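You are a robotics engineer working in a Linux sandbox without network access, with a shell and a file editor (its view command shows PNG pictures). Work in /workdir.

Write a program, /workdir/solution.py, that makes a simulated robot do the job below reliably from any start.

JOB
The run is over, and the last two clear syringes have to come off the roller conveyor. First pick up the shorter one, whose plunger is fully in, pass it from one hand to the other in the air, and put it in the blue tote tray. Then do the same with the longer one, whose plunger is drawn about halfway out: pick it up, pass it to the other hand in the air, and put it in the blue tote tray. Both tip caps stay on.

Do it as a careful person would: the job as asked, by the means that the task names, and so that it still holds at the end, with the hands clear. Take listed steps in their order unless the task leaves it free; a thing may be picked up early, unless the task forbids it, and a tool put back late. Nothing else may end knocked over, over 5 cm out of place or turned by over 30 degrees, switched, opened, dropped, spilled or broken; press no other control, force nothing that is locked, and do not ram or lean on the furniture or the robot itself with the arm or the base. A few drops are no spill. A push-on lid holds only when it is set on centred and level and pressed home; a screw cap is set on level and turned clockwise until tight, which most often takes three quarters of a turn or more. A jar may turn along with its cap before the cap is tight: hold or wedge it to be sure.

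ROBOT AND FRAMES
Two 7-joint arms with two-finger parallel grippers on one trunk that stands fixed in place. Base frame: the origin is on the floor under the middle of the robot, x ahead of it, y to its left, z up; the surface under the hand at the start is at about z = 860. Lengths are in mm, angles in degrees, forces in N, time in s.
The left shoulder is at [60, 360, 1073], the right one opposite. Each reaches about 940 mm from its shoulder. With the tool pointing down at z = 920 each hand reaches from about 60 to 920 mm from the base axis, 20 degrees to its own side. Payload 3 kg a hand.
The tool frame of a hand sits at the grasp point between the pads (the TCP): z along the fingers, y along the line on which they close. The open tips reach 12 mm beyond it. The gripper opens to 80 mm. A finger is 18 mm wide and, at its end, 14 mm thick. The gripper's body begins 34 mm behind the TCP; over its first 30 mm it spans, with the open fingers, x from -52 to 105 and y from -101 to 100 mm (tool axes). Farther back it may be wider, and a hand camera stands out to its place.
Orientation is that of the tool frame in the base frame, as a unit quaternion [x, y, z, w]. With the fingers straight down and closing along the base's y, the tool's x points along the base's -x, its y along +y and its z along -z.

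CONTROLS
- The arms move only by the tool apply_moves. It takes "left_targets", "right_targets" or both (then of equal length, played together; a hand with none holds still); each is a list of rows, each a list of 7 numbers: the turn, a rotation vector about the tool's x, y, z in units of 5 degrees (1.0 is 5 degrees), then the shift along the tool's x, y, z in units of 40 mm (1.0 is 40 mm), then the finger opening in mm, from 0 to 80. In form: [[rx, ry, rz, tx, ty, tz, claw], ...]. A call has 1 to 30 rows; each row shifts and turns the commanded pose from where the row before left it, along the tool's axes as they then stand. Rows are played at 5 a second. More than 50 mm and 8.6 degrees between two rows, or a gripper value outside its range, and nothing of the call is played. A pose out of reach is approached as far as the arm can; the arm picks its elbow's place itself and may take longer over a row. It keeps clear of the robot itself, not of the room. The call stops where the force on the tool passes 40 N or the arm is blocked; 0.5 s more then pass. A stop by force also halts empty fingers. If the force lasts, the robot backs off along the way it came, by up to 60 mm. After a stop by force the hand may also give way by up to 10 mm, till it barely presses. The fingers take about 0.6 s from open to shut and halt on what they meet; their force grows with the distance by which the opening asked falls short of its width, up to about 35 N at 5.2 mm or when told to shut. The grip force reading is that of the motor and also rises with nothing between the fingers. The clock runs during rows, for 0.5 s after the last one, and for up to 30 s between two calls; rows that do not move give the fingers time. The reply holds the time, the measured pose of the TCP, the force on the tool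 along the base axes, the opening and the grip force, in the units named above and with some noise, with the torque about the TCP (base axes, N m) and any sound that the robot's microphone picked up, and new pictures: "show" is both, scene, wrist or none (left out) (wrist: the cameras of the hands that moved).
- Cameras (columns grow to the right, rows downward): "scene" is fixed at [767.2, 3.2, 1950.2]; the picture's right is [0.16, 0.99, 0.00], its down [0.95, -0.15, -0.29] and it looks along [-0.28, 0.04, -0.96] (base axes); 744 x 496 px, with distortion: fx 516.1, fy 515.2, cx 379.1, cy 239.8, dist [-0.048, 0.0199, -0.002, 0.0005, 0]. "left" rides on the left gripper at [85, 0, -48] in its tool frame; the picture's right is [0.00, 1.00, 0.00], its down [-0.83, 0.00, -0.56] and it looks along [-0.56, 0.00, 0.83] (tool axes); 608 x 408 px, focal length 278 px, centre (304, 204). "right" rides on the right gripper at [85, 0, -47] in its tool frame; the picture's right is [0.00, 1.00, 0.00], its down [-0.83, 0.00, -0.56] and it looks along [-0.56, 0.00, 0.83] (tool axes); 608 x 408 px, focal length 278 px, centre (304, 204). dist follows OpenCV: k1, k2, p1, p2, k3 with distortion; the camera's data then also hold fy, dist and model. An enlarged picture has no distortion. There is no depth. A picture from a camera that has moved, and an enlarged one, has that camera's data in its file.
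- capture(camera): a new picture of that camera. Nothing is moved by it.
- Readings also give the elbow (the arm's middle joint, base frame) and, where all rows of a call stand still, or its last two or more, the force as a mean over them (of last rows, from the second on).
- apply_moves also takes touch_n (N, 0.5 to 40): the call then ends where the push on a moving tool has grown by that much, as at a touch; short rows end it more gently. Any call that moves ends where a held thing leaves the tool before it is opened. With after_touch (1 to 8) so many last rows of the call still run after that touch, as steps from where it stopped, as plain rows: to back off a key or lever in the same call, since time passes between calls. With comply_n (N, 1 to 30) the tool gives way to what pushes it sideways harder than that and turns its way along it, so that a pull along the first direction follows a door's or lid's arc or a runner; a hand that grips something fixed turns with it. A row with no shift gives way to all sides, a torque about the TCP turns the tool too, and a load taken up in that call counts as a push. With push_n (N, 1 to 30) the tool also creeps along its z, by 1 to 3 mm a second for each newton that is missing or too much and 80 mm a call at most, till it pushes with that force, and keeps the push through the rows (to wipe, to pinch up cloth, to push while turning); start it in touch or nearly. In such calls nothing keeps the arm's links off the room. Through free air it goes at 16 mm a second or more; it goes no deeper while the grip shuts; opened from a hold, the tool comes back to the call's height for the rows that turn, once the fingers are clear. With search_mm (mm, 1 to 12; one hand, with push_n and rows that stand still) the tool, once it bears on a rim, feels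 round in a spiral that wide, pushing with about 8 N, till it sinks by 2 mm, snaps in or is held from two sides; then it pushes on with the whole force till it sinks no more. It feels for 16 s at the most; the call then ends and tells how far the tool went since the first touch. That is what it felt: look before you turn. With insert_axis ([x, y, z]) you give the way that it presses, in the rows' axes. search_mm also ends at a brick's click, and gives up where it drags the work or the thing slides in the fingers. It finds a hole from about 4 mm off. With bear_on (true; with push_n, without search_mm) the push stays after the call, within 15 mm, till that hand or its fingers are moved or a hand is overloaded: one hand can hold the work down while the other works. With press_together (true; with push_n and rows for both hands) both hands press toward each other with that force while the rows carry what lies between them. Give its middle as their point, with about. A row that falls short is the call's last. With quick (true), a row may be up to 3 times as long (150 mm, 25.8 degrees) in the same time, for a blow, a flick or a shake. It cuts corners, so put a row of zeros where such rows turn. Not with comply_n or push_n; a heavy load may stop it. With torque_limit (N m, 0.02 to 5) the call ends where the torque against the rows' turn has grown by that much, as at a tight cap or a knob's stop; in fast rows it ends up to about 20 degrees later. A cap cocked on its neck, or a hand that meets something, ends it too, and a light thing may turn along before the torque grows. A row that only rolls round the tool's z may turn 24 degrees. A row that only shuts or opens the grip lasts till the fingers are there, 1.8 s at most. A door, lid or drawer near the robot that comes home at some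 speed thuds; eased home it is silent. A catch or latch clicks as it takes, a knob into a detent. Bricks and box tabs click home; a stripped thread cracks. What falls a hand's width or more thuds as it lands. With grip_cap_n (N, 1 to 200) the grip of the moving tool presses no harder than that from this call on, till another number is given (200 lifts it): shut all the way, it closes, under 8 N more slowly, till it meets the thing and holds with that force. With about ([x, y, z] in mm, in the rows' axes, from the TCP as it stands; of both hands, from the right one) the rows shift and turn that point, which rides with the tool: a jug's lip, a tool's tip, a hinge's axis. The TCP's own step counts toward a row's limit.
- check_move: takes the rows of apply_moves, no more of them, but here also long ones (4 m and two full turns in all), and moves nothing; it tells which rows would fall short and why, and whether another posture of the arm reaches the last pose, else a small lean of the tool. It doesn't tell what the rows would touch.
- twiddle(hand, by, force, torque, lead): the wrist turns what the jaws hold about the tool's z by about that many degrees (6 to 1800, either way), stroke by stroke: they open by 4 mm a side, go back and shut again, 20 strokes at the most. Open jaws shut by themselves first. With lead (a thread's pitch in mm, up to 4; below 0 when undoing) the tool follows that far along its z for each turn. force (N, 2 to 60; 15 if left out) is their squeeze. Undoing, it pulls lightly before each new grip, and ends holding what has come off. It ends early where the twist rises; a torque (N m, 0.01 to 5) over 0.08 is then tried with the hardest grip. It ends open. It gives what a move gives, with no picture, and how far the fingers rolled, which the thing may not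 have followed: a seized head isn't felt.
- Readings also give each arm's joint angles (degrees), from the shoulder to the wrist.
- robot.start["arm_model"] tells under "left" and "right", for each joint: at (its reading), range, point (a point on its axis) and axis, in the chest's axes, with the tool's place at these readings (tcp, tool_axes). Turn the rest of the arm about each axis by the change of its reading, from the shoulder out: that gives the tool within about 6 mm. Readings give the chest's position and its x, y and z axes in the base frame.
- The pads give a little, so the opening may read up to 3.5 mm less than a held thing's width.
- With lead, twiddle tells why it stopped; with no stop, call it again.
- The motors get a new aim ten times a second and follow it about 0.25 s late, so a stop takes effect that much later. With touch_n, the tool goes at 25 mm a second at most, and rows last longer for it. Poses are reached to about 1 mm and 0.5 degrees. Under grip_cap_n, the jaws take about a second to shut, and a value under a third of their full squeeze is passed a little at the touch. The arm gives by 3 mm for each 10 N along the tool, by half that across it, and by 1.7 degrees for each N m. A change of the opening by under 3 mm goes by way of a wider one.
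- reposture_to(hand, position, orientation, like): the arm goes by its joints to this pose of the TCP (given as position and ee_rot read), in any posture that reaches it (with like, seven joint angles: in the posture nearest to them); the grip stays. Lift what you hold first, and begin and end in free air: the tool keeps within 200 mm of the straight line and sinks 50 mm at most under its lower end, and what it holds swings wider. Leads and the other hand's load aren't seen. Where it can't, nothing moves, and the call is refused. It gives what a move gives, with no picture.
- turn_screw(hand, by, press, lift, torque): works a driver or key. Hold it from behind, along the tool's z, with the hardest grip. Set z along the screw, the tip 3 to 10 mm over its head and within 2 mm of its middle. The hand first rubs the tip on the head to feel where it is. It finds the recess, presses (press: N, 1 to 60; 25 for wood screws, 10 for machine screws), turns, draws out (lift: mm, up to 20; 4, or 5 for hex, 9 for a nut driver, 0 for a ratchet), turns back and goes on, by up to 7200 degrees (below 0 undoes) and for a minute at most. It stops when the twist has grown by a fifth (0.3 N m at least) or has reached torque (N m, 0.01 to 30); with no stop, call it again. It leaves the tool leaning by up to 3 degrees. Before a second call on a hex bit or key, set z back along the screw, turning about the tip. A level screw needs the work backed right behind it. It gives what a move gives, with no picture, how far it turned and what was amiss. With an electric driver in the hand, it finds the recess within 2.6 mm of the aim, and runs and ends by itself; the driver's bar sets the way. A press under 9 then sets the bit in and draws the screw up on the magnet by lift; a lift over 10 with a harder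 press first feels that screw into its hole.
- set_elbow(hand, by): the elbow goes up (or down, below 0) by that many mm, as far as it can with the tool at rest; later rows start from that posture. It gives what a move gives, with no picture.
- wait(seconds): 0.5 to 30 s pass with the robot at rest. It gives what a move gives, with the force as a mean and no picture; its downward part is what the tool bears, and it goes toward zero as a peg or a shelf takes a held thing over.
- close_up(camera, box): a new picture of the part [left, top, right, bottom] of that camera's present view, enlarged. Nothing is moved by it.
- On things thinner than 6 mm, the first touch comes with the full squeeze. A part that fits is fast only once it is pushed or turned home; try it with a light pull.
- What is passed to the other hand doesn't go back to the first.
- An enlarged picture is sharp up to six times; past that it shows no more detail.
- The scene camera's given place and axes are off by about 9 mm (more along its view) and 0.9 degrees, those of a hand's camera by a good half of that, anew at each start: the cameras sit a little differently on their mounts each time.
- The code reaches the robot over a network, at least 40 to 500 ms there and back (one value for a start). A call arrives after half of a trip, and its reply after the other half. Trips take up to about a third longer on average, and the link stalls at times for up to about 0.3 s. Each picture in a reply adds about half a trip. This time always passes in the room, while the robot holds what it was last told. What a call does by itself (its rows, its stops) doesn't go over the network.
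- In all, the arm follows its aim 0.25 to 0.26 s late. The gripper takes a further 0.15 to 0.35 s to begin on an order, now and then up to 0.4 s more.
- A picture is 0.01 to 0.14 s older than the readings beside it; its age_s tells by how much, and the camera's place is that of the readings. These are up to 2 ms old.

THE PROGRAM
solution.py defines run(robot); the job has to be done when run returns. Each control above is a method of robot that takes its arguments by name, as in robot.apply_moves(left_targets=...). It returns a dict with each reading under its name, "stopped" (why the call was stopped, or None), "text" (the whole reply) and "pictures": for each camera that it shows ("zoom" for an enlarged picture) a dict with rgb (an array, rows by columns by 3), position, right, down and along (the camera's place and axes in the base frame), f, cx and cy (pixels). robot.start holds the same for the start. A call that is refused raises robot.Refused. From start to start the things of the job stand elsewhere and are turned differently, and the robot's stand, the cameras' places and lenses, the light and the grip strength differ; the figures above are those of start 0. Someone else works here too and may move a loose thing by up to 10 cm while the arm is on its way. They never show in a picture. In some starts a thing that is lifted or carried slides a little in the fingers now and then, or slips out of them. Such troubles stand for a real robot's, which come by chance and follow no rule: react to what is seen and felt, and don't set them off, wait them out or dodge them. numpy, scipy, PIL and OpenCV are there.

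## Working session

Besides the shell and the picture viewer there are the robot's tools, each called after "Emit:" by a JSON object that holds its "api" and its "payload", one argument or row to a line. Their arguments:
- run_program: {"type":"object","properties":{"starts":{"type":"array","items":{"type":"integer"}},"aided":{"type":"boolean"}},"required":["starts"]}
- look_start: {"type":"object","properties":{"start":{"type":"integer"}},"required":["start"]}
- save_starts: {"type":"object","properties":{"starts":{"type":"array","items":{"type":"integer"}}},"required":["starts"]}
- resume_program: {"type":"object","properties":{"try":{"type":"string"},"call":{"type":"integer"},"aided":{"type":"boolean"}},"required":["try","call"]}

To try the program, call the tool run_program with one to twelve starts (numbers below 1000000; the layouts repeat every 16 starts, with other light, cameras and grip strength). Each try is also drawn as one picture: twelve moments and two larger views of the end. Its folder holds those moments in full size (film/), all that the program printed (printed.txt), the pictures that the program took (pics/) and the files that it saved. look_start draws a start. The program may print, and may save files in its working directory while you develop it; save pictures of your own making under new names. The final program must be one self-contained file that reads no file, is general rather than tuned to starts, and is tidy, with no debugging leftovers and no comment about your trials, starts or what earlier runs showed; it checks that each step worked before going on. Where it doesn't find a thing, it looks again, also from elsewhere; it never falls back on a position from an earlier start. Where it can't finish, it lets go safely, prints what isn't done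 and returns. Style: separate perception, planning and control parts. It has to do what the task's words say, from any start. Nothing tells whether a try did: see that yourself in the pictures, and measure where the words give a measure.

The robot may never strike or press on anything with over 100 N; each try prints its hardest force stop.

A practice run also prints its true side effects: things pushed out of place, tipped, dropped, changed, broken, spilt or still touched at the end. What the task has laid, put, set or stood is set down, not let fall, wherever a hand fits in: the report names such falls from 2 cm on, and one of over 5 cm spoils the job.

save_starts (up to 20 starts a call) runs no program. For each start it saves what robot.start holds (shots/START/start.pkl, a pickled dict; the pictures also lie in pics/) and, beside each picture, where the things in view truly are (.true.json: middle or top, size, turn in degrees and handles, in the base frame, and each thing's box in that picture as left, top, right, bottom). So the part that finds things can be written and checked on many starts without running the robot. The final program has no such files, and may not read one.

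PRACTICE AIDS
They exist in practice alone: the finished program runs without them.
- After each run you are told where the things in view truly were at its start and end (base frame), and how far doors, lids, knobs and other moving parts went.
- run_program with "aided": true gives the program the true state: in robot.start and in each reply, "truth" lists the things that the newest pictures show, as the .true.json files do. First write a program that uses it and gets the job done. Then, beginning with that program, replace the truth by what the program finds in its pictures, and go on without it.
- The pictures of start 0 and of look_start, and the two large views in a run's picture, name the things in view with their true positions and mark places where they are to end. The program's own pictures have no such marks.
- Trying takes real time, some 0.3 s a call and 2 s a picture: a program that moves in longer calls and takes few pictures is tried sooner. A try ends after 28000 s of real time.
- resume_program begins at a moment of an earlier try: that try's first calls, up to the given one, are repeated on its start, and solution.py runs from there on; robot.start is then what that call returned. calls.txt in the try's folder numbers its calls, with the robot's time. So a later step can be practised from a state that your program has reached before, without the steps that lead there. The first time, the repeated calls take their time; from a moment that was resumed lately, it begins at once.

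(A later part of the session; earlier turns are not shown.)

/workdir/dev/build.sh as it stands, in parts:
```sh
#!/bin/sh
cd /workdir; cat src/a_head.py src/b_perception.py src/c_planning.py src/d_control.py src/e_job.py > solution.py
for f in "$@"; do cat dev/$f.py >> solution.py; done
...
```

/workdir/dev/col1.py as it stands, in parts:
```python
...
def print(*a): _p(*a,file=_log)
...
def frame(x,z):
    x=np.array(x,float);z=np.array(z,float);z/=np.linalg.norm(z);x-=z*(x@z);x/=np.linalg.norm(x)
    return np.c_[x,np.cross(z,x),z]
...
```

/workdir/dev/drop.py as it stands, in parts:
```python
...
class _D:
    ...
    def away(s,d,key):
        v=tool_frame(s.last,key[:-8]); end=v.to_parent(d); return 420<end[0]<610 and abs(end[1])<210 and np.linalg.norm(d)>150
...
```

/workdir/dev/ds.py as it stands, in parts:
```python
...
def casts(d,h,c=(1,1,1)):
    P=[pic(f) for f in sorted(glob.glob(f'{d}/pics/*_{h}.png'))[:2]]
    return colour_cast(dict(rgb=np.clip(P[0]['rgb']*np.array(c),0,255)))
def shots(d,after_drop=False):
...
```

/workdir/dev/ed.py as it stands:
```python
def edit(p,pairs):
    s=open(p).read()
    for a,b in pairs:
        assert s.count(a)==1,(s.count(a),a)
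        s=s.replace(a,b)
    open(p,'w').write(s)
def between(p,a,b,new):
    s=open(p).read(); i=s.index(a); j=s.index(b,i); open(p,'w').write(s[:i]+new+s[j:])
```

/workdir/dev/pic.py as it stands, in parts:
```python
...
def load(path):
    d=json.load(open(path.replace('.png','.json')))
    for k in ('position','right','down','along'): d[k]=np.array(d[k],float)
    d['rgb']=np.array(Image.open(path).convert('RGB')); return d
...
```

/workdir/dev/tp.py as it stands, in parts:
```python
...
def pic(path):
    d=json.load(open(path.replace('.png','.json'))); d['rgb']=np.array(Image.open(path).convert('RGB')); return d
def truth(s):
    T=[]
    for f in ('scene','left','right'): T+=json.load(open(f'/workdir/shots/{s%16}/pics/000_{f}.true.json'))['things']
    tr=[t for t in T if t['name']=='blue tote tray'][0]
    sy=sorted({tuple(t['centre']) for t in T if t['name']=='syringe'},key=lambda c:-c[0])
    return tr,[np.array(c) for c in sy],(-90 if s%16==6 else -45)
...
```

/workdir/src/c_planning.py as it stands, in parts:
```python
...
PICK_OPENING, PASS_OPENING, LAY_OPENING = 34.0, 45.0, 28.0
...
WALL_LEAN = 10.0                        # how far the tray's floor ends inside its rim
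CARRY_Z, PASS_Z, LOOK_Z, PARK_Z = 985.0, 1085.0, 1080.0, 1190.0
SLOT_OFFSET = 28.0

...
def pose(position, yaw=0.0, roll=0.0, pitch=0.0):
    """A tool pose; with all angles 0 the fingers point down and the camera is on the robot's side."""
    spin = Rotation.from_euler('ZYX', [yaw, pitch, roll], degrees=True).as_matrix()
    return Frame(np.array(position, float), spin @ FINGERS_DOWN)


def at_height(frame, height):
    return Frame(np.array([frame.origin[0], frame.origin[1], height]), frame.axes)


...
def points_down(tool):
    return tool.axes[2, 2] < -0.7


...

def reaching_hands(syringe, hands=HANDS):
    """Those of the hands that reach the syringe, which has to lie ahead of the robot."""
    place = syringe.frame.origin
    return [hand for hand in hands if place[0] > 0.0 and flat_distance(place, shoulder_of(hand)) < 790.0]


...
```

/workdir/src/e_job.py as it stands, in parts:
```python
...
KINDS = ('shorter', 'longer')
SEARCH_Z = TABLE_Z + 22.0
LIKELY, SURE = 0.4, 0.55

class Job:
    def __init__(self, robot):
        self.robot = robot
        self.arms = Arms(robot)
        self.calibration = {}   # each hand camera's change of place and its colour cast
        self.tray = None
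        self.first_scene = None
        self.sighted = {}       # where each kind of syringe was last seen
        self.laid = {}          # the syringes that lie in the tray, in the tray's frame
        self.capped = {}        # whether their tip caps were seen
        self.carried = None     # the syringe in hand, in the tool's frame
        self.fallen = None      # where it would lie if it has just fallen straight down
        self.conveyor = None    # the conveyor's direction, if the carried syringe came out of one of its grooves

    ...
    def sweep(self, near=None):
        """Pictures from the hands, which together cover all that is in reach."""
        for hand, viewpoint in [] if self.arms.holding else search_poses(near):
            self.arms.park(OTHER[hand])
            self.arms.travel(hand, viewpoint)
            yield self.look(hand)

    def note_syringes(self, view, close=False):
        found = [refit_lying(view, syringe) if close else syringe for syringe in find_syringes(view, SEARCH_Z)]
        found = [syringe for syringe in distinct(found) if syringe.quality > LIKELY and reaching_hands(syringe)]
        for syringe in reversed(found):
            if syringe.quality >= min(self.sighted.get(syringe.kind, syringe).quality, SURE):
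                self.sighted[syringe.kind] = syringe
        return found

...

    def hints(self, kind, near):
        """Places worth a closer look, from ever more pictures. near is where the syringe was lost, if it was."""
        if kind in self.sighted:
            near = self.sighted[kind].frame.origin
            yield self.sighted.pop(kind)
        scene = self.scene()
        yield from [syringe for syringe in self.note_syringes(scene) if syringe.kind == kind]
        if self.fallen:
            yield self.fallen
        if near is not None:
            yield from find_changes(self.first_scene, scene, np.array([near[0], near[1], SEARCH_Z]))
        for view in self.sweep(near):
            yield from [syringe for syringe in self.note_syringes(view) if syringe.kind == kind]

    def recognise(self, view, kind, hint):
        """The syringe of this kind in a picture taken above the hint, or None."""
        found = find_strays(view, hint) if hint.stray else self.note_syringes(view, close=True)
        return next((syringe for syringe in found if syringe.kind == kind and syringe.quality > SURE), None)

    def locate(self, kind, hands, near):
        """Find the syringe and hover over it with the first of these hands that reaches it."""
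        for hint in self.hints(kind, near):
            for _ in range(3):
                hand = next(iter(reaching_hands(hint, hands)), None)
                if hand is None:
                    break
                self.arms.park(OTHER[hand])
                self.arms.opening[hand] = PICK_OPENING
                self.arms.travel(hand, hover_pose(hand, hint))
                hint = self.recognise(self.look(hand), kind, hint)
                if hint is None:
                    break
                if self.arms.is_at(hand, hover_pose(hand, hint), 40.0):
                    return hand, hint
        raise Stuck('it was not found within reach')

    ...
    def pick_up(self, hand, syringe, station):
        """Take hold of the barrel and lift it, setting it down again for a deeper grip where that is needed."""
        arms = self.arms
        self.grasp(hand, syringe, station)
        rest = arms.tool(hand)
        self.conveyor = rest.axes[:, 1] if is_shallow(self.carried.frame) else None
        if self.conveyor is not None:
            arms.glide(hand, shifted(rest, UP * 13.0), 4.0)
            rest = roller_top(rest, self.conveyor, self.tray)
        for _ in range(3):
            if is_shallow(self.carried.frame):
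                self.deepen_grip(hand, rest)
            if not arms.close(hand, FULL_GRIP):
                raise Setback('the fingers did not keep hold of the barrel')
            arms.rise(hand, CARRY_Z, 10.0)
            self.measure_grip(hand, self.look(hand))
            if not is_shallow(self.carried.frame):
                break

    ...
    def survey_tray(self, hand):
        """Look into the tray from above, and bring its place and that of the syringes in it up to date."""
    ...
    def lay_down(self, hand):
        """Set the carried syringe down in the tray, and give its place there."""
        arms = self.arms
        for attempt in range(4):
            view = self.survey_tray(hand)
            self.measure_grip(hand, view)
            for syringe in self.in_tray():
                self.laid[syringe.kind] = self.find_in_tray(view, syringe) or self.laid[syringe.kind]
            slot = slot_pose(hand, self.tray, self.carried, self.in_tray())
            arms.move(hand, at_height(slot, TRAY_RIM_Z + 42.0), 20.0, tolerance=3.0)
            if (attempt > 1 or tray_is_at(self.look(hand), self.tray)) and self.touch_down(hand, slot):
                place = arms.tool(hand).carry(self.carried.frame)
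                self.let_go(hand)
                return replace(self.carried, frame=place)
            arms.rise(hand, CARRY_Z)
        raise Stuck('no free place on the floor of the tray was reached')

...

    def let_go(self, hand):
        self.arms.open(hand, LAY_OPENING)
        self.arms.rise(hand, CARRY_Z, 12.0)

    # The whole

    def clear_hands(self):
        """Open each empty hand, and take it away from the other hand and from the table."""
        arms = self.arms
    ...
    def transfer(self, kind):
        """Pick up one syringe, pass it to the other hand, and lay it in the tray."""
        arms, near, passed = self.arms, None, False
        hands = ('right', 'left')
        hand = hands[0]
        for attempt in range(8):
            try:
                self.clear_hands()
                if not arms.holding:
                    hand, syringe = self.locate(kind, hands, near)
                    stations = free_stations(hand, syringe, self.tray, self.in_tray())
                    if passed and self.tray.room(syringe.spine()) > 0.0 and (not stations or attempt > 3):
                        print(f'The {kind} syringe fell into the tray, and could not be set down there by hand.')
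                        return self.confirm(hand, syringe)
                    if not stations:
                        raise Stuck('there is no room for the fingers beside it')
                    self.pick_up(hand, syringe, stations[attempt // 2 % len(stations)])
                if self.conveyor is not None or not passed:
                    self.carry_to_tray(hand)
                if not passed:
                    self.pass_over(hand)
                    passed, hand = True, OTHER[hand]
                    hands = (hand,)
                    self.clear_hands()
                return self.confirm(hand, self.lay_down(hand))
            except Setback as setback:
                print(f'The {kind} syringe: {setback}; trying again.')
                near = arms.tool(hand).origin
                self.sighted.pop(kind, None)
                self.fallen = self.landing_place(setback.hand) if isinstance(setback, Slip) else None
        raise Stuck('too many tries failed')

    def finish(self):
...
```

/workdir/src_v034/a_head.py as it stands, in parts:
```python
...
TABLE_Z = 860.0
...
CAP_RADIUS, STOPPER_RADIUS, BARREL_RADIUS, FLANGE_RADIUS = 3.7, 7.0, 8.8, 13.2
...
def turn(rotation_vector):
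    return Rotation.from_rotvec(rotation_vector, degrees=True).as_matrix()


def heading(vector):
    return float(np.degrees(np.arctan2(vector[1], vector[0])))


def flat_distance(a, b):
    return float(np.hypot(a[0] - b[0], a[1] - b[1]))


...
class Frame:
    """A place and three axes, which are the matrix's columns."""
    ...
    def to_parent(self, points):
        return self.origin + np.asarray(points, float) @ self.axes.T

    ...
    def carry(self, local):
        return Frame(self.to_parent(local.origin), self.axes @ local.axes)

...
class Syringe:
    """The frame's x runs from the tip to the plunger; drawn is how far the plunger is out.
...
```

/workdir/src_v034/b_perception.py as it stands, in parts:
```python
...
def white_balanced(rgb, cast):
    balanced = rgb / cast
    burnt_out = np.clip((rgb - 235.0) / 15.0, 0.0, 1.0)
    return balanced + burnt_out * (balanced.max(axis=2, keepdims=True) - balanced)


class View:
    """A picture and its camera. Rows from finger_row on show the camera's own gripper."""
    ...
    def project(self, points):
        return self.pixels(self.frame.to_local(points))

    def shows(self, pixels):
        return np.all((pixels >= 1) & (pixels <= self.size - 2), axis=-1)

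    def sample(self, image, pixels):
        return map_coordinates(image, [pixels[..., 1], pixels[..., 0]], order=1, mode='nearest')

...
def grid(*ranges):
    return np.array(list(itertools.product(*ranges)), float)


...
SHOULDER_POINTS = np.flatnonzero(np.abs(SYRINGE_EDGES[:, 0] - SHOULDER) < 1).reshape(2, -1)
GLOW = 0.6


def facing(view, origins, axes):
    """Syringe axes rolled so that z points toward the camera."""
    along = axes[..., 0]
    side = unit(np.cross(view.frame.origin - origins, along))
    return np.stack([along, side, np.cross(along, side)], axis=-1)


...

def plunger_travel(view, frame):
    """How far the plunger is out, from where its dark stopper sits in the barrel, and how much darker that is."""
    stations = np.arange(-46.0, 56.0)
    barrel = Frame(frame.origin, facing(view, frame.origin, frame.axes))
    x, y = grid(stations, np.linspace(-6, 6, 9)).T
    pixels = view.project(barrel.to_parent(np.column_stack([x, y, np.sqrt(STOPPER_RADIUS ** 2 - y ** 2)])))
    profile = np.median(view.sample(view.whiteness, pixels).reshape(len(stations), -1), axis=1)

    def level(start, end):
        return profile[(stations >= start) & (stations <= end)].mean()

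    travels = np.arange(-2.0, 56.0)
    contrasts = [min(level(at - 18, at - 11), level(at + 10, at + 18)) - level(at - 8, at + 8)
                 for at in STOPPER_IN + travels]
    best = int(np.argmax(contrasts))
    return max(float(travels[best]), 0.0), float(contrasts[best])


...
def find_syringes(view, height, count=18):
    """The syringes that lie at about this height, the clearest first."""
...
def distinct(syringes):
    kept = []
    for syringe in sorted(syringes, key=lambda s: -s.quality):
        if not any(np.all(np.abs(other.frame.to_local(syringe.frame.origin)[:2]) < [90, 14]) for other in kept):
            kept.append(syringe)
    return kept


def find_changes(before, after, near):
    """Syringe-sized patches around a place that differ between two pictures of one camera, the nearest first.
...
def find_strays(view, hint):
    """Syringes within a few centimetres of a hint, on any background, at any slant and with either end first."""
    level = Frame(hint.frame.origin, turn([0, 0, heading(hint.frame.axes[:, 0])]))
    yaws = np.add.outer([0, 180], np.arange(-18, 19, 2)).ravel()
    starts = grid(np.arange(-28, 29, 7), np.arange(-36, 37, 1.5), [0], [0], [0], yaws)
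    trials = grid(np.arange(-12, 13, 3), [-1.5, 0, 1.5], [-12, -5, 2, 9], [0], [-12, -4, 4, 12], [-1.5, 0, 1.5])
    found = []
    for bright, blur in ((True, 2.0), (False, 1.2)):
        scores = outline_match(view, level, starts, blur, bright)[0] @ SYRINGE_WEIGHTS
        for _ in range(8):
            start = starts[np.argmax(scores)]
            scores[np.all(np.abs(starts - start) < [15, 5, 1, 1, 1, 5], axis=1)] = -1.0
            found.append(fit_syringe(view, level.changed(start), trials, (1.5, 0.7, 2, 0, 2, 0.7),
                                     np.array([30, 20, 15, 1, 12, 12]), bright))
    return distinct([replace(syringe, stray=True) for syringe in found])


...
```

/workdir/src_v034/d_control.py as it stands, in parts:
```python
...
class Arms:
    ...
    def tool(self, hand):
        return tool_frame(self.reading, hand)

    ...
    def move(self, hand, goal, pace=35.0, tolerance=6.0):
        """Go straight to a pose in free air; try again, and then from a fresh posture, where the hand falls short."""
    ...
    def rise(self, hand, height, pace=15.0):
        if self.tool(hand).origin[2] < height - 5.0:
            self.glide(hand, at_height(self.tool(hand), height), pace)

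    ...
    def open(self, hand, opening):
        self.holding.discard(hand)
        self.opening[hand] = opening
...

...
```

```bash
cd /workdir; cat > dev/t32.py <<'E'
# barrel colour of true and false fits (fits taken from the logs of aided runs)
exec(open('/workdir/dev/ds.py').read())
def sat(p,cast):
    sm=white_balanced(cv2.GaussianBlur(p['rgb'].astype(np.float32),(0,0),.6),cast); r,g,b=cv2.split(sm)
    return np.minimum(b-r,1.6*(b-g))/(b+r+12)
R=[]
for d in sorted(glob.glob('runs/02[0-8]*')+glob.glob('runs/03[38]*')+glob.glob('runs/019*')):
    if not os.path.exists(d+'/log.txt'): continue
    log=open(d+'/log.txt').read(); blocks={}
    for m in re.finditer(r'^(\d+) [^\n]*\n((?:[ #!][^\n]*\n)*)',log,re.M): blocks[int(m[1])]=m[2]
    for n,g,v,r,h in shots(d):
        T=[np.array(t['centre']) for t in r.get('truth',[]) if t['name']=='syringe']
        if 'truth' not in r: continue
        S=None
        for line in blocks.get(n,'').split('\n'):
            k=re.match(r'   = (find_strays|find_syringes|refit_lying)',line)
            if not k: continue
            for m in re.finditer(r'<\[([^]]*)\] yaw(-?\d+) p(-?\d+) d(\d+) q([\d.]+)>',line):
                if float(m[5])<.4: continue
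                o=np.array(m[1].split(),float); ax=Rotation.from_euler('ZY',[float(m[2]),-float(m[3])],degrees=True).as_matrix()
                if S is None: S=sat(r['pictures'][h],casts(d,h))
                f=Frame(o,facing(v,o,ax)); px=v.project(f.to_parent(grid(np.arange(-44,50,3),np.arange(-6,7,2),[4])))
                ok=v.shows(px)
                true=any(flat_distance(o,c)<12 for c in T)
                R.append((true,k[1],float(m[5]),float(np.median(v.sample(S,px[ok]))),float(np.median(v.sample(v.whiteness,px[ok]))),g,o))
pickle.dump(R,open('/tmp/col.pkl','wb'))
for t in (True,False):
    X=[r for r in R if r[0]==t]; print(t,len(X),'sat',np.percentile([x[3] for x in X],[0,5,25,50,75,95,100]).round(2).tolist(),'white',np.percentile([x[4] for x in X],[0,5,25,50,75,95,100]).round(2).tolist())
for x in sorted([r for r in R if not r[0]],key=lambda r:-r[2])[:25]: print(x[1],*np.round(x[2:5],2).tolist(),x[5][5:],x[6])
E
python dev/t32.py
```

```text
True 732 sat [0.0, 0.01, 0.02, 0.02, 0.03, 0.04, 0.06] white [4.84, 5.04, 5.15, 5.21, 5.27, 5.35, 5.51]
False 68 sat [-0.0, 0.01, 0.04, 0.08, 0.14, 0.17, 0.18] white [3.79, 3.96, 4.1, 4.24, 4.42, 5.22, 5.27]
find_syringes 0.91 0.05 5.26 022_start10/pics/132_right.png [444.9 179.5 891.8]
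find_syringes 0.89 0.02 5.27 021_start6/pics/140_left.png [ 435.4 -275.3  886.8]
find_syringes 0.89 0.04 5.24 022_start10/pics/141_right.png [435.7 177.4 894.5]
find_syringes 0.89 0.02 5.23 038_start6/pics/191_left.png [ 435.9 -276.8  889.1]
find_syringes 0.86 0.03 5.06 028_start198/pics/127_left.png [ 431.8 -268.6  889. ]
find_syringes 0.86 0.02 5.19 028_start198/pics/139_left.png [ 439.8 -272.8  882. ]
find_syringes 0.8 0.04 5.17 021_start11/pics/123_right.png [376.6 208.5 870.8]
find_strays 0.78 -0.0 4.09 028_start198/pics/083_right.png [ 354.3 -656.6  876.2]
find_syringes 0.77 0.04 5.04 019_start3/pics/104_right.png [520.6   8.3 875. ]
find_syringes 0.77 0.04 5.07 019_start3/pics/125_right.png [536.3  15.6 867.2]
find_strays 0.72 0.06 3.99 019_start3/pics/092_right.png [ 713.4 -355.9  878.8]
find_strays 0.72 -0.0 3.97 028_start198/pics/088_right.png [ 352.2 -659.1  884. ]
find_strays 0.71 -0.0 4.15 028_start198/pics/083_right.png [ 321.7 -657.1  877. ]
find_strays 0.7 0.01 4.2 022_start10/pics/101_right.png [ 668.7 -330.   884. ]
find_strays 0.69 0.12 4.55 022_start10/pics/109_right.png [ 647.  -328.3  873. ]
find_strays 0.69 0.05 4.11 038_start6/pics/126_right.png [ 355.4 -652.8  875.2]
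find_strays 0.68 0.04 4.15 021_start6/pics/123_right.png [ 258.5 -655.5  880.5]
find_strays 0.67 0.16 4.38 019_start3/pics/092_right.png [ 699.9 -366.6  877.8]
find_syringes 0.67 0.05 5.18 019_start3/pics/121_left.png [474.1   0.2 884.5]
find_strays 0.67 0.05 4.19 021_start6/pics/123_right.png [ 228.8 -656.1  881.5]
find_strays 0.67 0.04 4.2 022_start10/pics/116_right.png [ 580.3 -417.   879.8]
find_strays 0.66 0.07 4.02 021_start6/pics/123_right.png [ 195.5 -656.5  884. ]
find_strays 0.66 0.01 4.18 022_start10/pics/113_right.png [ 647.4 -348.5  885.8]
find_strays 0.65 0.08 3.85 021_start6/pics/119_right.png [ 225.6 -661.3  885.5]
find_strays 0.65 0.16 4.37 022_start10/pics/101_right.png [ 672.7 -357.9  870.2]
```

```bash
cd /workdir; cat > dev/t33.py <<'E'
exec(open('/workdir/dev/ds.py').read())
R=pickle.load(open('/tmp/col.pkl','rb')); W={}
for x in R:
    g=x[5]
    if g not in W:
        W[g]=np.percentile(View(pic(g),cast=casts(g.split('/pics')[0],g[:-4].split('_')[-1])).whiteness,[75,90,97])
T=[x for x in R if x[0]]; F=[x for x in R if not x[0] and x[4]<4.9]
for k in range(3):
    print(k,'true',np.percentile([x[4]-W[x[5]][k] for x in T],[0,1,5,50]).round(2).tolist(),'false',np.percentile([x[4]-W[x[5]][k] for x in F],[50,90,95,100]).round(2).tolist())
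X=[]
for s in sorted(int(x) for x in os.listdir('shots'))[::2]:
    v=View(pic(f'shots/{s}/pics/000_scene.png')); tr,sy,yaw=truth(s)
    for f in find_syringes(v,882,6):
        if min(flat_distance(f.frame.origin,c) for c in sy)<50 and f.quality>.5:
            fr=Frame(f.frame.origin,facing(v,f.frame.origin,f.frame.axes)); px=v.project(fr.to_parent(grid(np.arange(-44,50,3),np.arange(-6,7,2),[4])))
            w=np.median(v.sample(v.whiteness,px)); X.append([w,*(w-np.percentile(v.whiteness,[75,90,97]))])
print(np.percentile(X,[0,5,50,100],axis=0).T.round(2).tolist())
E
python dev/t33.py
```

```text
0 true [-0.33, -0.1, -0.04, 0.14] false [-0.94, -0.64, -0.57, -0.5]
1 true [-0.53, -0.37, -0.27, -0.14] false [-1.23, -0.86, -0.82, -0.73]
2 true [-0.7, -0.61, -0.47, -0.31] false [-1.38, -1.07, -1.04, -0.9]
[[4.91, 5.02, 5.17, 5.4], [-0.26, -0.2, -0.08, 0.15], [-0.52, -0.43, -0.29, -0.05], [-0.59, -0.56, -0.44, -0.23]]
```

```bash
cd /workdir; python - <<'E'
import sys; sys.path.insert(0,'dev')
from ed import *
between('src/b_perception.py','def plunger_travel(','    travels = np.arange(','''def barrel_profile(view, frame):
    """How white the barrel looks at each of the BARREL_STATIONS."""
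    barrel = Frame(frame.origin, facing(view, frame.origin, frame.axes))
    x, y = grid(BARREL_STATIONS, np.linspace(-6, 6, 9)).T
    pixels = view.project(barrel.to_parent(np.column_stack([x, y, np.sqrt(STOPPER_RADIUS ** 2 - y ** 2)])))
    return np.median(view.sample(view.whiteness, pixels).reshape(len(BARREL_STATIONS), -1), axis=1)


def plunger_travel(view, frame):
    """How far the plunger is out, from where its dark stopper sits in the barrel, and how much darker that is."""
    profile = barrel_profile(view, frame)

    def level(start, end):
        return profile[(BARREL_STATIONS >= start) & (BARREL_STATIONS <= end)].mean()

''')
edit('src/b_perception.py',[("GLOW = 0.6\n","BARREL_STATIONS = np.arange(-46.0, 56.0)\nGLOW = 0.6\n"),
('''    """Syringes within a few centimetres of a hint, on any background, at any slant and with either end first."""
''','''    """Syringes within a few centimetres of a hint, on any background, at any slant and with either end first.

    A roller has much the same outline as a barrel, but is darker.
    """
'''),
('''    return distinct([replace(syringe, stray=True) for syringe in found])
''','''    dark = np.percentile(view.whiteness, 90) - 0.65
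    return distinct([replace(fit, stray=True) for fit in found if np.median(barrel_profile(view, fit.frame)) > dark])
''')])
edit('src/c_planning.py',[('''def reaching_hands(''','''def fallen(frame):
    """A guess at a syringe that has dropped straight down from this frame."""
    return Syringe(at_height(Frame(frame.origin, turn([0, 0, heading(frame.axes[:, 0])])), SEARCH_Z), 0.0, 0.0, True)


def reaching_hands('''),
("CARRY_Z, PASS_Z, LOOK_Z, PARK_Z = 985.0, 1085.0, 1080.0, 1190.0\n","SEARCH_Z = TABLE_Z + 22.0                # the height at which syringes are looked for\nCARRY_Z, PASS_Z, LOOK_Z, PARK_Z = 985.0, 1085.0, 1080.0, 1190.0\n")])
edit('src/e_job.py',[
("SEARCH_Z = TABLE_Z + 22.0\n",""),
('''        self.fallen = None      # where it would lie if it has just fallen straight down
''',''),
('''                near = arms.tool(hand).origin
                self.sighted.pop(kind, None)
                self.fallen = self.landing_place(setback.hand) if isinstance(setback, Slip) else None
''','''                self.sighted.pop(kind, None)
                if self.carried and not arms.holding:
                    lost, self.carried = fallen(arms.tool(hand).carry(self.carried.frame)), None
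'''),
("        arms, near, passed = self.arms, None, False\n","        arms, lost, passed = self.arms, None, False\n"),
("""                    hand, syringe = self.locate(kind, hands, near)
""","""                    hand, syringe = self.locate(kind, hands, lost)
                    lost = fallen(syringe.frame)
"""),
("    def locate(self, kind, hands, near):","    def locate(self, kind, hands, lost):"),
("self.hints(kind, near):","self.hints(kind, lost):"),
("""                place = arms.tool(hand).carry(self.carried.frame)
                self.let_go(hand)
                return replace(self.carried, frame=place)
""","""                return self.let_go(hand)
"""),
("""    def let_go(self, hand):
        self.arms.open(hand, LAY_OPENING)
        self.arms.rise(hand, CARRY_Z, 12.0)
""","""    def let_go(self, hand):
        \"\"\"Open the fingers and take them up and away, and give the syringe as it was left.\"\"\"
        left_behind = replace(self.carried, frame=self.arms.tool(hand).carry(self.carried.frame))
        self.carried = None
        self.arms.open(hand, LAY_OPENING)
        self.arms.rise(hand, CARRY_Z, 12.0)
        return left_behind
""")])
between('src/e_job.py','    def hints(','    def recognise(','''    def hints(self, kind, lost):
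        """Places worth a closer look, from ever more pictures. lost is a guess at a syringe that got away."""
        if kind in self.sighted:
            lost = fallen(self.sighted[kind].frame)
            yield self.sighted.pop(kind)
        scene = self.scene()
        yield from [syringe for syringe in self.note_syringes(scene) if syringe.kind == kind]
        if lost:
            yield lost
            yield from find_changes(self.first_scene, scene, lost.frame.origin)
        for view in self.sweep(lost and lost.frame.origin):
            yield from [syringe for syringe in self.note_syringes(view) if syringe.kind == kind]

''')
E
sed -n '/def transfer/,/def finish/p' src/e_job.py; sed -i 's/^SEARCH_Z = TABLE_Z + 22.0                #/SEARCH_Z = TABLE_Z + 22.0               #/' src/c_planning.py; sed -n 8,26p src/c_planning.py; awk 'length>120' src/*.py;  dev/build.sh hook drop moved
```

```text
    def transfer(self, kind):
        """Pick up one syringe, pass it to the other hand, and lay it in the tray."""
        arms, lost, passed = self.arms, None, False
        hands = ('right', 'left')
        hand = hands[0]
        for attempt in range(8):
            try:
                self.clear_hands()
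                if not arms.holding:
                    hand, syringe = self.locate(kind, hands, lost)
                    lost = fallen(syringe.frame)
                    stations = free_stations(hand, syringe, self.tray, self.in_tray())
                    if passed and self.tray.room(syringe.spine()) > 0.0 and (not stations or attempt > 3):
                        print(f'The {kind} syringe fell into the tray, and could not be set down there by hand.')
                        return self.confirm(hand, syringe)
                    if not stations:
                        raise Stuck('there is no room for the fingers beside it')
                    self.pick_up(hand, syringe, stations[attempt // 2 % len(stations)])
                if self.conveyor is not None or not passed:
                    self.carry_to_tray(hand)
                if not passed:
                    self.pass_over(hand)
                    passed, hand = True, OTHER[hand]
                    hands = (hand,)
                    self.clear_hands()
                return self.confirm(hand, self.lay_down(hand))
            except Setback as setback:
                print(f'The {kind} syringe: {setback}; trying again.')
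                self.sighted.pop(kind, None)
                if self.carried and not arms.holding:
                    lost, self.carried = fallen(arms.tool(hand).carry(self.carried.frame)), None
        raise Stuck('too many tries failed')

    def finish(self):
SIDE = {'left': 1.0, 'right': -1.0}
OTHER = {'left': 'right', 'right': 'left'}
WRIST_MIDDLE, WRIST_SWING = -45.0, 135.0

NOSE_GRIP, REAR_GRIP = -12.0, 22.0      # the two stations on the barrel where the hands take hold
GRIP_DEPTH, SHALLOW_DEPTH = -1.5, 7.5   # the barrel's axis along the tool's z, in a deep grip and in a poor one
ROLLER_PITCH = 31.75
PICK_OPENING, PASS_OPENING, LAY_OPENING = 34.0, 45.0, 28.0
FINGER_THICKNESS = 14.0
WALL_LEAN = 10.0                        # how far the tray's floor ends inside its rim
SEARCH_Z = TABLE_Z + 22.0               # the height at which syringes are looked for
CARRY_Z, PASS_Z, LOOK_Z, PARK_Z = 985.0, 1085.0, 1080.0, 1190.0
SLOT_OFFSET = 28.0

# Viewpoints for a search: the tool's distance from the shoulder, its pitch, and the distance that it shows best.
SEARCH_RINGS = ((400.0, 30.0, 420.0), (470.0, 0.0, 640.0))


def pose(position, yaw=0.0, roll=0.0, pitch=0.0):
1384 solution.py
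```

Emit:
{"api": "run_program", "payload": {
  "starts": [3,6,1,7,11,13],
  "aided": true
}}

```text
start 3: the program ran to its end; ended at 373 s after 125 calls; force stops 0; side effects: none; picture: runs/039_start3/film.png
truly, at the start (base frame, mm): syringe middle [699.0, -387.0, 890.0], turned 45.0 degrees; blue tote tray middle [520.0, -18.0, 883.0], turned -38.0 degrees; syringe middle [588.0, -500.0, 890.0], turned -135.0 degrees; tip cap middle [653.0, -340.0, 891.0], turned 45.0 degrees; conveyor emergency stop middle [751.0, 126.0, 951.0], slid to 0.0 (shut 0.0, open 8.0); kitchen scale middle [675.0, 279.0, 869.0], turned 135.0 degrees; tip cap middle [541.0, -453.0, 890.0], turned -135.0 degrees; syringe plunger middle [714.0, -402.0, 890.0], slid to -0.0 (shut 0.0, open 66.0); line main switch middle [816.0, 191.0, 932.0], turned to 90.0 degrees (shut 0.0, open 90.0); speed dial middle [808.0, 87.0, 933.0], turned to 50.0 degrees (shut 0.0, open 100.0); kitchen scale tare button middle [697.0, 379.0, 879.0], slid to -0.0 (shut 0.0, open 2.0); roller chain middle [571.0, -505.0, 879.0], slid to -0.0 (shut -4.0, open 36.0); counter zero button middle [857.0, 158.0, 929.0], slid to -0.0 (shut 0.0, open 4.0); batch card middle [711.0, 11.0, 860.0], turned 139.0 degrees; syringe plunger middle [628.0, -540.0, 890.0], slid to 35.0 (shut 0.0, open 66.0); jog button middle [887.0, 129.0, 929.0], slid to -0.0 (shut 0.0, open 4.0)
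truly, at the end (base frame, mm): syringe middle [488.0, -12.0, 875.0], turned 143.0 degrees; blue tote tray middle [520.0, -18.0, 883.0], turned -38.0 degrees; syringe middle [545.0, -29.0, 875.0], turned 144.0 degrees; roller chain middle [571.0, -505.0, 879.0], slid to -0.0 (shut -4.0, open 36.0); kitchen scale tare button middle [697.0, 379.0, 879.0], slid to -0.0 (shut 0.0, open 2.0); kitchen scale middle [675.0, 279.0, 869.0], turned 135.0 degrees
truly, parts that move: conveyor emergency stop slides from 0 (shut) to 8 (open) mm: 0 at the start, 0 to 0 on the way, 0 at the end; syringe plunger slides from 0 (shut) to 66 (open) mm: -0 at the start, -0 to 35 on the way, 0 at the end; line main switch turns from 0 (shut) to 90 (open) degrees: 90 at the start, 90 to 90 on the way, 90 at the end; speed dial turns from 0 (shut) to 100 (open) degrees: 50 at the start, 50 to 50 on the way, 50 at the end; kitchen scale tare button slides from 0 (shut) to 2 (open) mm: -0 at the start, -0 to -0 on the way, -0 at the end; roller chain slides from -4 (shut) to 36 (open) mm: -0 at the start, -0 to -0 on the way, -0 at the end; counter zero button slides from 0 (shut) to 4 (open) mm: -0 at the start, -0 to -0 on the way, -0 at the end; jog button slides from 0 (shut) to 4 (open) mm: -0 at the start, -0 to -0 on the way, -0 at the end
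The shorter syringe: it was no longer where it had been seen; trying again.
The longer syringe: it slipped out of the right hand; trying again.
The shorter syringe is in the tray, with its cap on.
The longer syringe is in the tray, with its cap on.

start 6: the program ran to its end; ended at 561 s after 164 calls; force stops 0; side effects: none; picture: runs/039_start6/film.png
truly, at the start (base frame, mm): syringe middle [321.0, -668.0, 890.0], turned 0.0 degrees; blue tote tray middle [443.0, -262.0, 883.0], turned -119.0 degrees; syringe middle [163.0, -669.0, 890.0], turned -180.0 degrees; tip cap middle [321.0, -602.0, 891.0], turned 0.0 degrees; syringe plunger middle [321.0, -689.0, 890.0], slid to -0.0 (shut 0.0, open 66.0); tip cap middle [162.0, -603.0, 890.0], turned -180.0 degrees; batch card middle [580.0, -263.0, 860.0], turned 94.0 degrees; conveyor emergency stop middle [720.0, -342.0, 951.0], slid to 0.0 (shut 0.0, open 8.0); speed dial middle [733.0, -410.0, 933.0], turned to 50.0 degrees (shut 0.0, open 100.0); roller chain middle [147.0, -660.0, 879.0], slid to -0.0 (shut -4.0, open 36.0)
truly, at the end (base frame, mm): syringe middle [438.0, -290.0, 875.0], turned -118.0 degrees; blue tote tray middle [443.0, -262.0, 883.0], turned -119.0 degrees; syringe middle [462.0, -425.0, 871.0], turned 55.0 degrees; syringe plunger middle [507.0, -458.0, 874.0], slid to 35.0 (shut 0.0, open 66.0); tip cap middle [408.0, -387.0, 868.0], turned 55.0 degrees; syringe plunger middle [457.0, -300.0, 876.0], slid to 0.0 (shut 0.0, open 66.0); speed dial middle [733.0, -410.0, 933.0], turned to 50.0 degrees (shut 0.0, open 100.0); conveyor emergency stop middle [720.0, -342.0, 951.0], slid to 0.0 (shut 0.0, open 8.0); tip cap middle [380.0, -259.0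, 872.0], turned -118.0 degrees; batch card middle [580.0, -263.0, 860.0], turned 94.0 degrees; conveyor start button middle [818.0, -520.0, 929.0], slid to -0.0 (shut 0.0, open 4.0); conveyor stop button middle [818.0, -478.0, 929.0], slid to -0.0 (shut 0.0, open 4.0); jog button middle [818.0, -436.0, 929.0], slid to -0.0 (shut 0.0, open 4.0)
truly, parts that move: syringe plunger slides from 0 (shut) to 66 (open) mm: -0 at the start, -0 to 35 on the way, 0 at the end; conveyor emergency stop slides from 0 (shut) to 8 (open) mm: 0 at the start, 0 to 0 on the way, 0 at the end; speed dial turns from 0 (shut) to 100 (open) degrees: 50 at the start, 50 to 50 on the way, 50 at the end; roller chain slides from -4 (shut) to 36 (open) mm: -0 at the start, -0 to -0 on the way, -0 at the end; conveyor start button slides from 0 (shut) to 4 (open) mm: -0 at the start, -0 to -0 on the way, -0 at the end; conveyor stop button slides from 0 (shut) to 4 (open) mm: -0 at the start, -0 to -0 on the way, -0 at the end; jog button slides from 0 (shut) to 4 (open) mm: -0 at the start, -0 to -0 on the way, -0 at the end; syringe box lid turns from 0 (shut) to 125 (open) degrees: 110.2 at the start, 110.2 to 110.2 on the way, 110.2 at the end
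The shorter syringe: it was no longer where it had been seen; trying again.
The longer syringe: it slipped out of the right hand; trying again.
Stopped: it was not found within reach.
The shorter syringe is in the tray, with its cap on.
Not done: the longer syringe has not been passed over and put in the tray.

start 1: the program ran to its end; ended at 334 s after 121 calls; force stops 0; side effects: none; picture: runs/039_start1/film.png
truly, at the start (base frame, mm): syringe middle [664.0, -351.0, 890.0], turned 45.0 degrees; blue tote tray middle [363.0, 136.0, 883.0], turned -60.0 degrees; syringe middle [553.0, -465.0, 890.0], turned -135.0 degrees; conveyor emergency stop middle [716.0, 161.0, 951.0], slid to 0.0 (shut 0.0, open 8.0); kitchen scale tare button middle [662.0, 414.0, 879.0], slid to -0.0 (shut 0.0, open 2.0); kitchen scale middle [640.0, 315.0, 869.0], turned 135.0 degrees; speed dial middle [773.0, 122.0, 933.0], turned to 50.0 degrees (shut 0.0, open 100.0); batch card middle [575.0, 104.0, 860.0], turned 139.0 degrees; tip cap middle [617.0, -305.0, 891.0], turned 45.0 degrees; line main switch middle [781.0, 226.0, 932.0], turned to 90.0 degrees (shut 0.0, open 90.0); counter zero button middle [822.0, 194.0, 929.0], slid to -0.0 (shut 0.0, open 4.0); jog button middle [851.0, 164.0, 929.0], slid to -0.0 (shut 0.0, open 4.0); conveyor stop button middle [881.0, 134.0, 929.0], slid to -0.0 (shut 0.0, open 4.0); conveyor start button middle [911.0, 105.0, 929.0], slid to -0.0 (shut 0.0, open 4.0)
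truly, at the end (base frame, mm): syringe middle [378.0, 123.0, 875.0], turned -67.0 degrees; blue tote tray middle [363.0, 137.0, 883.0], turned -60.0 degrees; syringe middle [331.0, 156.0, 875.0], turned 119.0 degrees; roller chain middle [535.0, -470.0, 879.0], slid to -0.0 (shut -4.0, open 36.0); kitchen scale tare button middle [662.0, 414.0, 879.0], slid to -0.0 (shut 0.0, open 2.0); kitchen scale middle [640.0, 315.0, 869.0], turned 135.0 degrees
truly, parts that move: conveyor emergency stop slides from 0 (shut) to 8 (open) mm: 0 at the start, 0 to 0 on the way, 0 at the end; kitchen scale tare button slides from 0 (shut) to 2 (open) mm: -0 at the start, -0 to -0 on the way, -0 at the end; speed dial turns from 0 (shut) to 100 (open) degrees: 50 at the start, 50 to 50 on the way, 50 at the end; line main switch turns from 0 (shut) to 90 (open) degrees: 90 at the start, 90 to 90 on the way, 90 at the end; counter zero button slides from 0 (shut) to 4 (open) mm: -0 at the start, -0 to -0 on the way, -0 at the end; jog button slides from 0 (shut) to 4 (open) mm: -0 at the start, -0 to -0 on the way, -0 at the end; conveyor stop button slides from 0 (shut) to 4 (open) mm: -0 at the start, -0 to -0 on the way, -0 at the end; conveyor start button slides from 0 (shut) to 4 (open) mm: -0 at the start, -0 to -0 on the way, -0 at the end
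The shorter syringe: it was no longer where it had been seen; trying again.
The shorter syringe: it slipped out of the right hand; trying again.
The shorter syringe is in the tray, with its cap on.
The longer syringe is in the tray, with its cap on.

start 7: the program ran to its end; ended at 350 s after 120 calls; force stops 0; side effects: none; picture: runs/039_start7/film.png
truly, at the start (base frame, mm): syringe middle [664.0, -281.0, 890.0], turned 45.0 degrees; blue tote tray middle [529.0, 78.0, 883.0], turned 39.0 degrees; syringe middle [553.0, -394.0, 890.0], turned -135.0 degrees; conveyor emergency stop middle [716.0, 232.0, 951.0], slid to 0.0 (shut 0.0, open 8.0); kitchen scale middle [640.0, 385.0, 869.0], turned 135.0 degrees; kitchen scale tare button middle [662.0, 485.0, 879.0], slid to -0.0 (shut 0.0, open 2.0); line main switch middle [781.0, 297.0, 932.0], turned to 90.0 degrees (shut 0.0, open 90.0); tip cap middle [617.0, -234.0, 891.0], turned 45.0 degrees; batch card middle [576.0, 174.0, 860.0], turned 139.0 degrees; speed dial middle [773.0, 193.0, 933.0], turned to 50.0 degrees (shut 0.0, open 100.0); counter zero button middle [822.0, 264.0, 929.0], slid to -0.0 (shut 0.0, open 4.0); tip cap middle [506.0, -347.0, 890.0], turned -135.0 degrees; syringe plunger middle [679.0, -296.0, 890.0], slid to -0.0 (shut 0.0, open 66.0); jog button middle [851.0, 235.0, 929.0], slid to -0.0 (shut 0.0, open 4.0); roller chain middle [535.0, -399.0, 879.0], slid to -0.0 (shut -4.0, open 36.0); conveyor stop button middle [881.0, 205.0, 929.0], slid to -0.0 (shut 0.0, open 4.0)
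truly, at the end (base frame, mm): syringe middle [518.0, 51.0, 875.0], turned -139.0 degrees; blue tote tray middle [529.0, 78.0, 883.0], turned 39.0 degrees; syringe middle [553.0, 102.0, 875.0], turned -138.0 degrees; roller chain middle [535.0, -399.0, 879.0], slid to -0.0 (shut -4.0, open 36.0); kitchen scale middle [640.0, 385.0, 869.0], turned 135.0 degrees; conveyor emergency stop middle [716.0, 232.0, 951.0], slid to 0.0 (shut 0.0, open 8.0)
truly, parts that move: conveyor emergency stop slides from 0 (shut) to 8 (open) mm: 0 at the start, 0 to 0 on the way, 0 at the end; kitchen scale tare button slides from 0 (shut) to 2 (open) mm: -0 at the start, -0 to -0 on the way, -0 at the end; line main switch turns from 0 (shut) to 90 (open) degrees: 90 at the start, 90 to 90 on the way, 90 at the end; speed dial turns from 0 (shut) to 100 (open) degrees: 50 at the start, 50 to 50 on the way, 50 at the end; counter zero button slides from 0 (shut) to 4 (open) mm: -0 at the start, -0 to -0 on the way, -0 at the end; syringe plunger slides from 0 (shut) to 66 (open) mm: -0 at the start, -0 to 35 on the way, 0 at the end; jog button slides from 0 (shut) to 4 (open) mm: -0 at the start, -0 to -0 on the way, -0 at the end; roller chain slides from -4 (shut) to 36 (open) mm: -0 at the start, -0 to -0 on the way, -0 at the end
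The shorter syringe: it was no longer where it had been seen; trying again.
The longer syringe: it slipped out of the right hand; trying again.
The shorter syringe is in the tray, with its cap on.
The longer syringe is in the tray, with its cap on.

start 11: the program ran to its end; ended at 506 s after 136 calls; force stops 0; side effects: syringe on the floor; syringe/cap on the floor; picture: runs/039_start11/film.png
truly, at the start (base frame, mm): syringe middle [735.0, -281.0, 890.0], turned 45.0 degrees; blue tote tray middle [388.0, 214.0, 882.0], turned 26.0 degrees; syringe middle [623.0, -394.0, 890.0], turned -135.0 degrees; batch card middle [652.0, 168.0, 860.0], turned 139.0 degrees; conveyor emergency stop middle [786.0, 232.0, 951.0], slid to 0.0 (shut 0.0, open 8.0); tip cap middle [688.0, -234.0, 891.0], turned 45.0 degrees; kitchen scale tare button middle [733.0, 485.0, 879.0], slid to -0.0 (shut 0.0, open 2.0)
truly, at the end (base frame, mm): syringe middle [368.0, 193.0, 875.0], turned -153.0 degrees; blue tote tray middle [388.0, 214.0, 882.0], turned 26.0 degrees; syringe middle [529.0, -263.0, 11.0], turned -109.0 degrees; roller chain middle [606.0, -399.0, 879.0], slid to -0.0 (shut -4.0, open 36.0); kitchen scale tare button middle [733.0, 485.0, 879.0], slid to -0.0 (shut 0.0, open 2.0); kitchen scale middle [711.0, 385.0, 869.0], turned 135.0 degrees; tip cap middle [339.0, 252.0, 872.0], turned -153.0 degrees
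truly, parts that move: conveyor emergency stop slides from 0 (shut) to 8 (open) mm: 0 at the start, 0 to 0 on the way, 0 at the end; kitchen scale tare button slides from 0 (shut) to 2 (open) mm: -0 at the start, -0 to -0 on the way, -0 at the end; roller chain slides from -4 (shut) to 36 (open) mm: -0 at the start, -0 to -0 on the way, -0 at the end; syringe plunger slides from 0 (shut) to 66 (open) mm: 35 at the start, -0 to 35 on the way, 0 at the end; syringe box lid turns from 0 (shut) to 125 (open) degrees: 110.2 at the start, 110.2 to 110.2 on the way, 110.2 at the end; speed dial turns from 0 (shut) to 100 (open) degrees: 50 at the start, 50 to 50 on the way, 50 at the end; conveyor start button slides from 0 (shut) to 4 (open) mm: -0 at the start, -0 to -0 on the way, -0 at the end; line main switch turns from 0 (shut) to 90 (open) degrees: 90 at the start, 90 to 90 on the way, 90 at the end
The shorter syringe: it was no longer where it had been seen; trying again.
The longer syringe: it slipped out of the right hand; trying again.
Stopped: it was not found within reach.
The shorter syringe is in the tray, with its cap on.
Not done: the longer syringe has not been passed over and put in the tray.

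start 13: the program ran to its end; ended at 337 s after 126 calls; force stops 0; side effects: none; picture: runs/039_start13/film.png
truly, at the start (base frame, mm): syringe middle [699.0, -316.0, 890.0], turned 45.0 degrees; blue tote tray middle [610.0, -56.0, 883.0], turned 128.0 degrees; syringe middle [588.0, -429.0, 890.0], turned -135.0 degrees; conveyor emergency stop middle [751.0, 197.0, 951.0], slid to 0.0 (shut 0.0, open 8.0); tip cap middle [541.0, -383.0, 890.0], turned -135.0 degrees; kitchen scale middle [675.0, 350.0, 869.0], turned 135.0 degrees; speed dial middle [808.0, 158.0, 933.0], turned to 50.0 degrees (shut 0.0, open 100.0); tip cap middle [653.0, -269.0, 891.0], turned 45.0 degrees; batch card middle [713.0, 83.0, 860.0], turned 139.0 degrees; roller chain middle [571.0, -434.0, 879.0], slid to -0.0 (shut -4.0, open 36.0); line main switch middle [816.0, 262.0, 932.0], turned to 90.0 degrees (shut 0.0, open 90.0); syringe plunger middle [628.0, -469.0, 890.0], slid to 35.0 (shut 0.0, open 66.0); counter zero button middle [857.0, 229.0, 929.0], slid to -0.0 (shut 0.0, open 4.0); syringe plunger middle [714.0, -331.0, 890.0], slid to -0.0 (shut 0.0, open 66.0); kitchen scale tare button middle [697.0, 450.0, 879.0], slid to -0.0 (shut 0.0, open 2.0); jog button middle [887.0, 199.0, 929.0], slid to -0.0 (shut 0.0, open 4.0)
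truly, at the end (base frame, mm): syringe middle [636.0, -74.0, 875.0], turned 138.0 degrees; blue tote tray middle [611.0, -55.0, 883.0], turned 128.0 degrees; syringe middle [586.0, -35.0, 875.0], turned 128.0 degrees; roller chain middle [571.0, -434.0, 879.0], slid to -0.0 (shut -4.0, open 36.0); kitchen scale tare button middle [697.0, 450.0, 879.0], slid to -0.0 (shut 0.0, open 2.0); kitchen scale middle [675.0, 350.0, 869.0], turned 135.0 degrees
truly, parts that move: conveyor emergency stop slides from 0 (shut) to 8 (open) mm: 0 at the start, 0 to 0 on the way, 0 at the end; speed dial turns from 0 (shut) to 100 (open) degrees: 50 at the start, 50 to 50 on the way, 50 at the end; roller chain slides from -4 (shut) to 36 (open) mm: -0 at the start, -0 to -0 on the way, -0 at the end; line main switch turns from 0 (shut) to 90 (open) degrees: 90 at the start, 90 to 90 on the way, 90 at the end; syringe plunger slides from 0 (shut) to 66 (open) mm: 35 at the start, -0 to 35 on the way, -0 at the end; counter zero button slides from 0 (shut) to 4 (open) mm: -0 at the start, -0 to -0 on the way, -0 at the end; kitchen scale tare button slides from 0 (shut) to 2 (open) mm: -0 at the start, -0 to -0 on the way, -0 at the end; jog button slides from 0 (shut) to 4 (open) mm: -0 at the start, -0 to -0 on the way, -0 at the end
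The shorter syringe: it was no longer where it had been seen; trying again.
The shorter syringe: it slipped out of the right hand; trying again.
The shorter syringe: the left hand could not reach [ 584.  -86. 1080.]; trying again.
The shorter syringe is in the tray, with its cap on.
The longer syringe is in the tray, with its cap on.
```

```bash
cd /workdir; grep -n -B16 -A16 'could not reach' runs/039_start13/log.txt | grep -v truth | sed 's/ g[0-9.]* F\[[^]]*\]//; s/{.hand.*}//' | cut -c1-330 | head -50
```

```text
136-   = refit_held <F[-13.3  -0.3   4.8] ax[-57.3   0.5  -1.8]>
137-## pass_over right
138-61 apply r n14 t192.3 p[ 572.5 -132.2 1085.2] J[  9   8  -6 128  93  89 -47] E[ 188 -349 1372]   
139-62 apply l n16 t196.1 p[ 611.6   -0.4 1086. ] J[  5  19  13 114  97  76 -44] E[ 240  325 1345]   
140-63 apply l n4 t197.5 p[ 608.6  -88.8 1084.8] J[ 12  24  17 107 102  67 -44] E[ 256  298 1330]   
141-64 apply l n6 t199.2 p[ 607.3 -130.6 1084.6] J[ 14  28  18 102 103  63 -44] E[ 263  282 1318]   
142-65 apply l n3 t200.8 p[ 607.4 -130.6 1084.9] J[ 14  28  18 102 103  63 -44] E[ 261  279 1319] {'grip_cap_n': 200.0}  
143-66 apply r n3 t202.6 p[ 572.7 -132.9 1084.7] J[  9   9  -6 128  92  89 -47] E[ 189 -350 1370]   
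144-67 apply r n7 t204.5 p[ 571.4 -272.  1085.3] J[ -1  11 -14 125  81 102 -47] E[ 198 -382 1367]   
145-68 repos r n0 t207.2 p[ 469.5 -520.  1190. ] J[-21 -22   0 124   0  78 -21] E[  22 -345 1398]   
146-## lay_down left
147-69 apply l n24 t210.9 p[ 593.3 -105.4 1080.9] J[ 26  60  15  28  24 114 -24] E[ 332  205 1162]   
148-70 repos l n0 t212.4 p[ 593.3 -105.  1080.5] J[ 19  62  37  30   6 112 -20] E[ 337  208 1164]   
149-71 apply l n11 t213.2 p[ 591.1 -103.8 1079.6] J[ 22  64  37  25   4 115 -22] E[ 332  200 1152]   
150-72 repos l n0 t214.5 p[ 590.4 -103.9 1079.6] J[ 21  62  34  28   7 113 -23] E[ 336  201 1159]   
151-73 apply l n11 t215.2 p[ 588.9 -101.9 1078.2] J[ 22  61  34  29   5 113 -25] E[ 332  204 1164]   
152:!! lay_down the left hand could not reach [ 584.  -86. 1080.]
153-## lay_down left
154-74 apply l n10 t219.0 p[ 584.6  -86.2 1080.3] J[ 16  28  32  82 -16  74 -73] E[ 253  260 1317]   
155-75 apply l n1 t219.8 p[ 584.5  -86.3 1080.4] J[ 16  28  32  82 -16  74 -73] E[ 251  261 1317] {'show': 'wrist'}  
159-   = find_tray <T[613.2 -50.6 905. ] yaw40 q0.42>
160-76 apply l n25 t225.8 p[ 571.6  -85.9 1080.2] J[33 23 10 85 -4 72 83] E[ 219  238 1331]   
161-77 apply l n1 t226.6 p[ 571.7  -86.  1080.3] J[33 23 10 85 -4 72 83] E[ 219  238 1331] {'show': 'wrist'}  
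165-   = find_tray <T[612.9 -55.5 905. ] yaw39 q0.68>
166-   = refit_held <F[20.5 -0.1  2.6] ax[-57.3  -0.1   0.8]>
167-   = slot_pose <F[653.4 -58.8 876. ] ax[-44.7 -35.9   0. ]>
168-78 apply l n8 t229.6 p[652.4 -57.5 947.4] J[30 39  7 81 -5 61 77] E[ 284  220 1268]   
```

```bash
cd /workdir; python - <<'E'
import sys; sys.path.insert(0,'dev')
from ed import *
edit('src/e_job.py',[('''        arms = self.arms
        for attempt in range(4):
            view = self.survey_tray(hand)
''','''        arms = self.arms
        if not points_down(arms.tool(hand)):
            arms.move(hand, pose(arms.tool(hand).origin), tolerance=60.0)
        for attempt in range(4):
            view = self.survey_tray(hand)
''')])
E
dev/build.sh hook
```

```text
1321 solution.py
```

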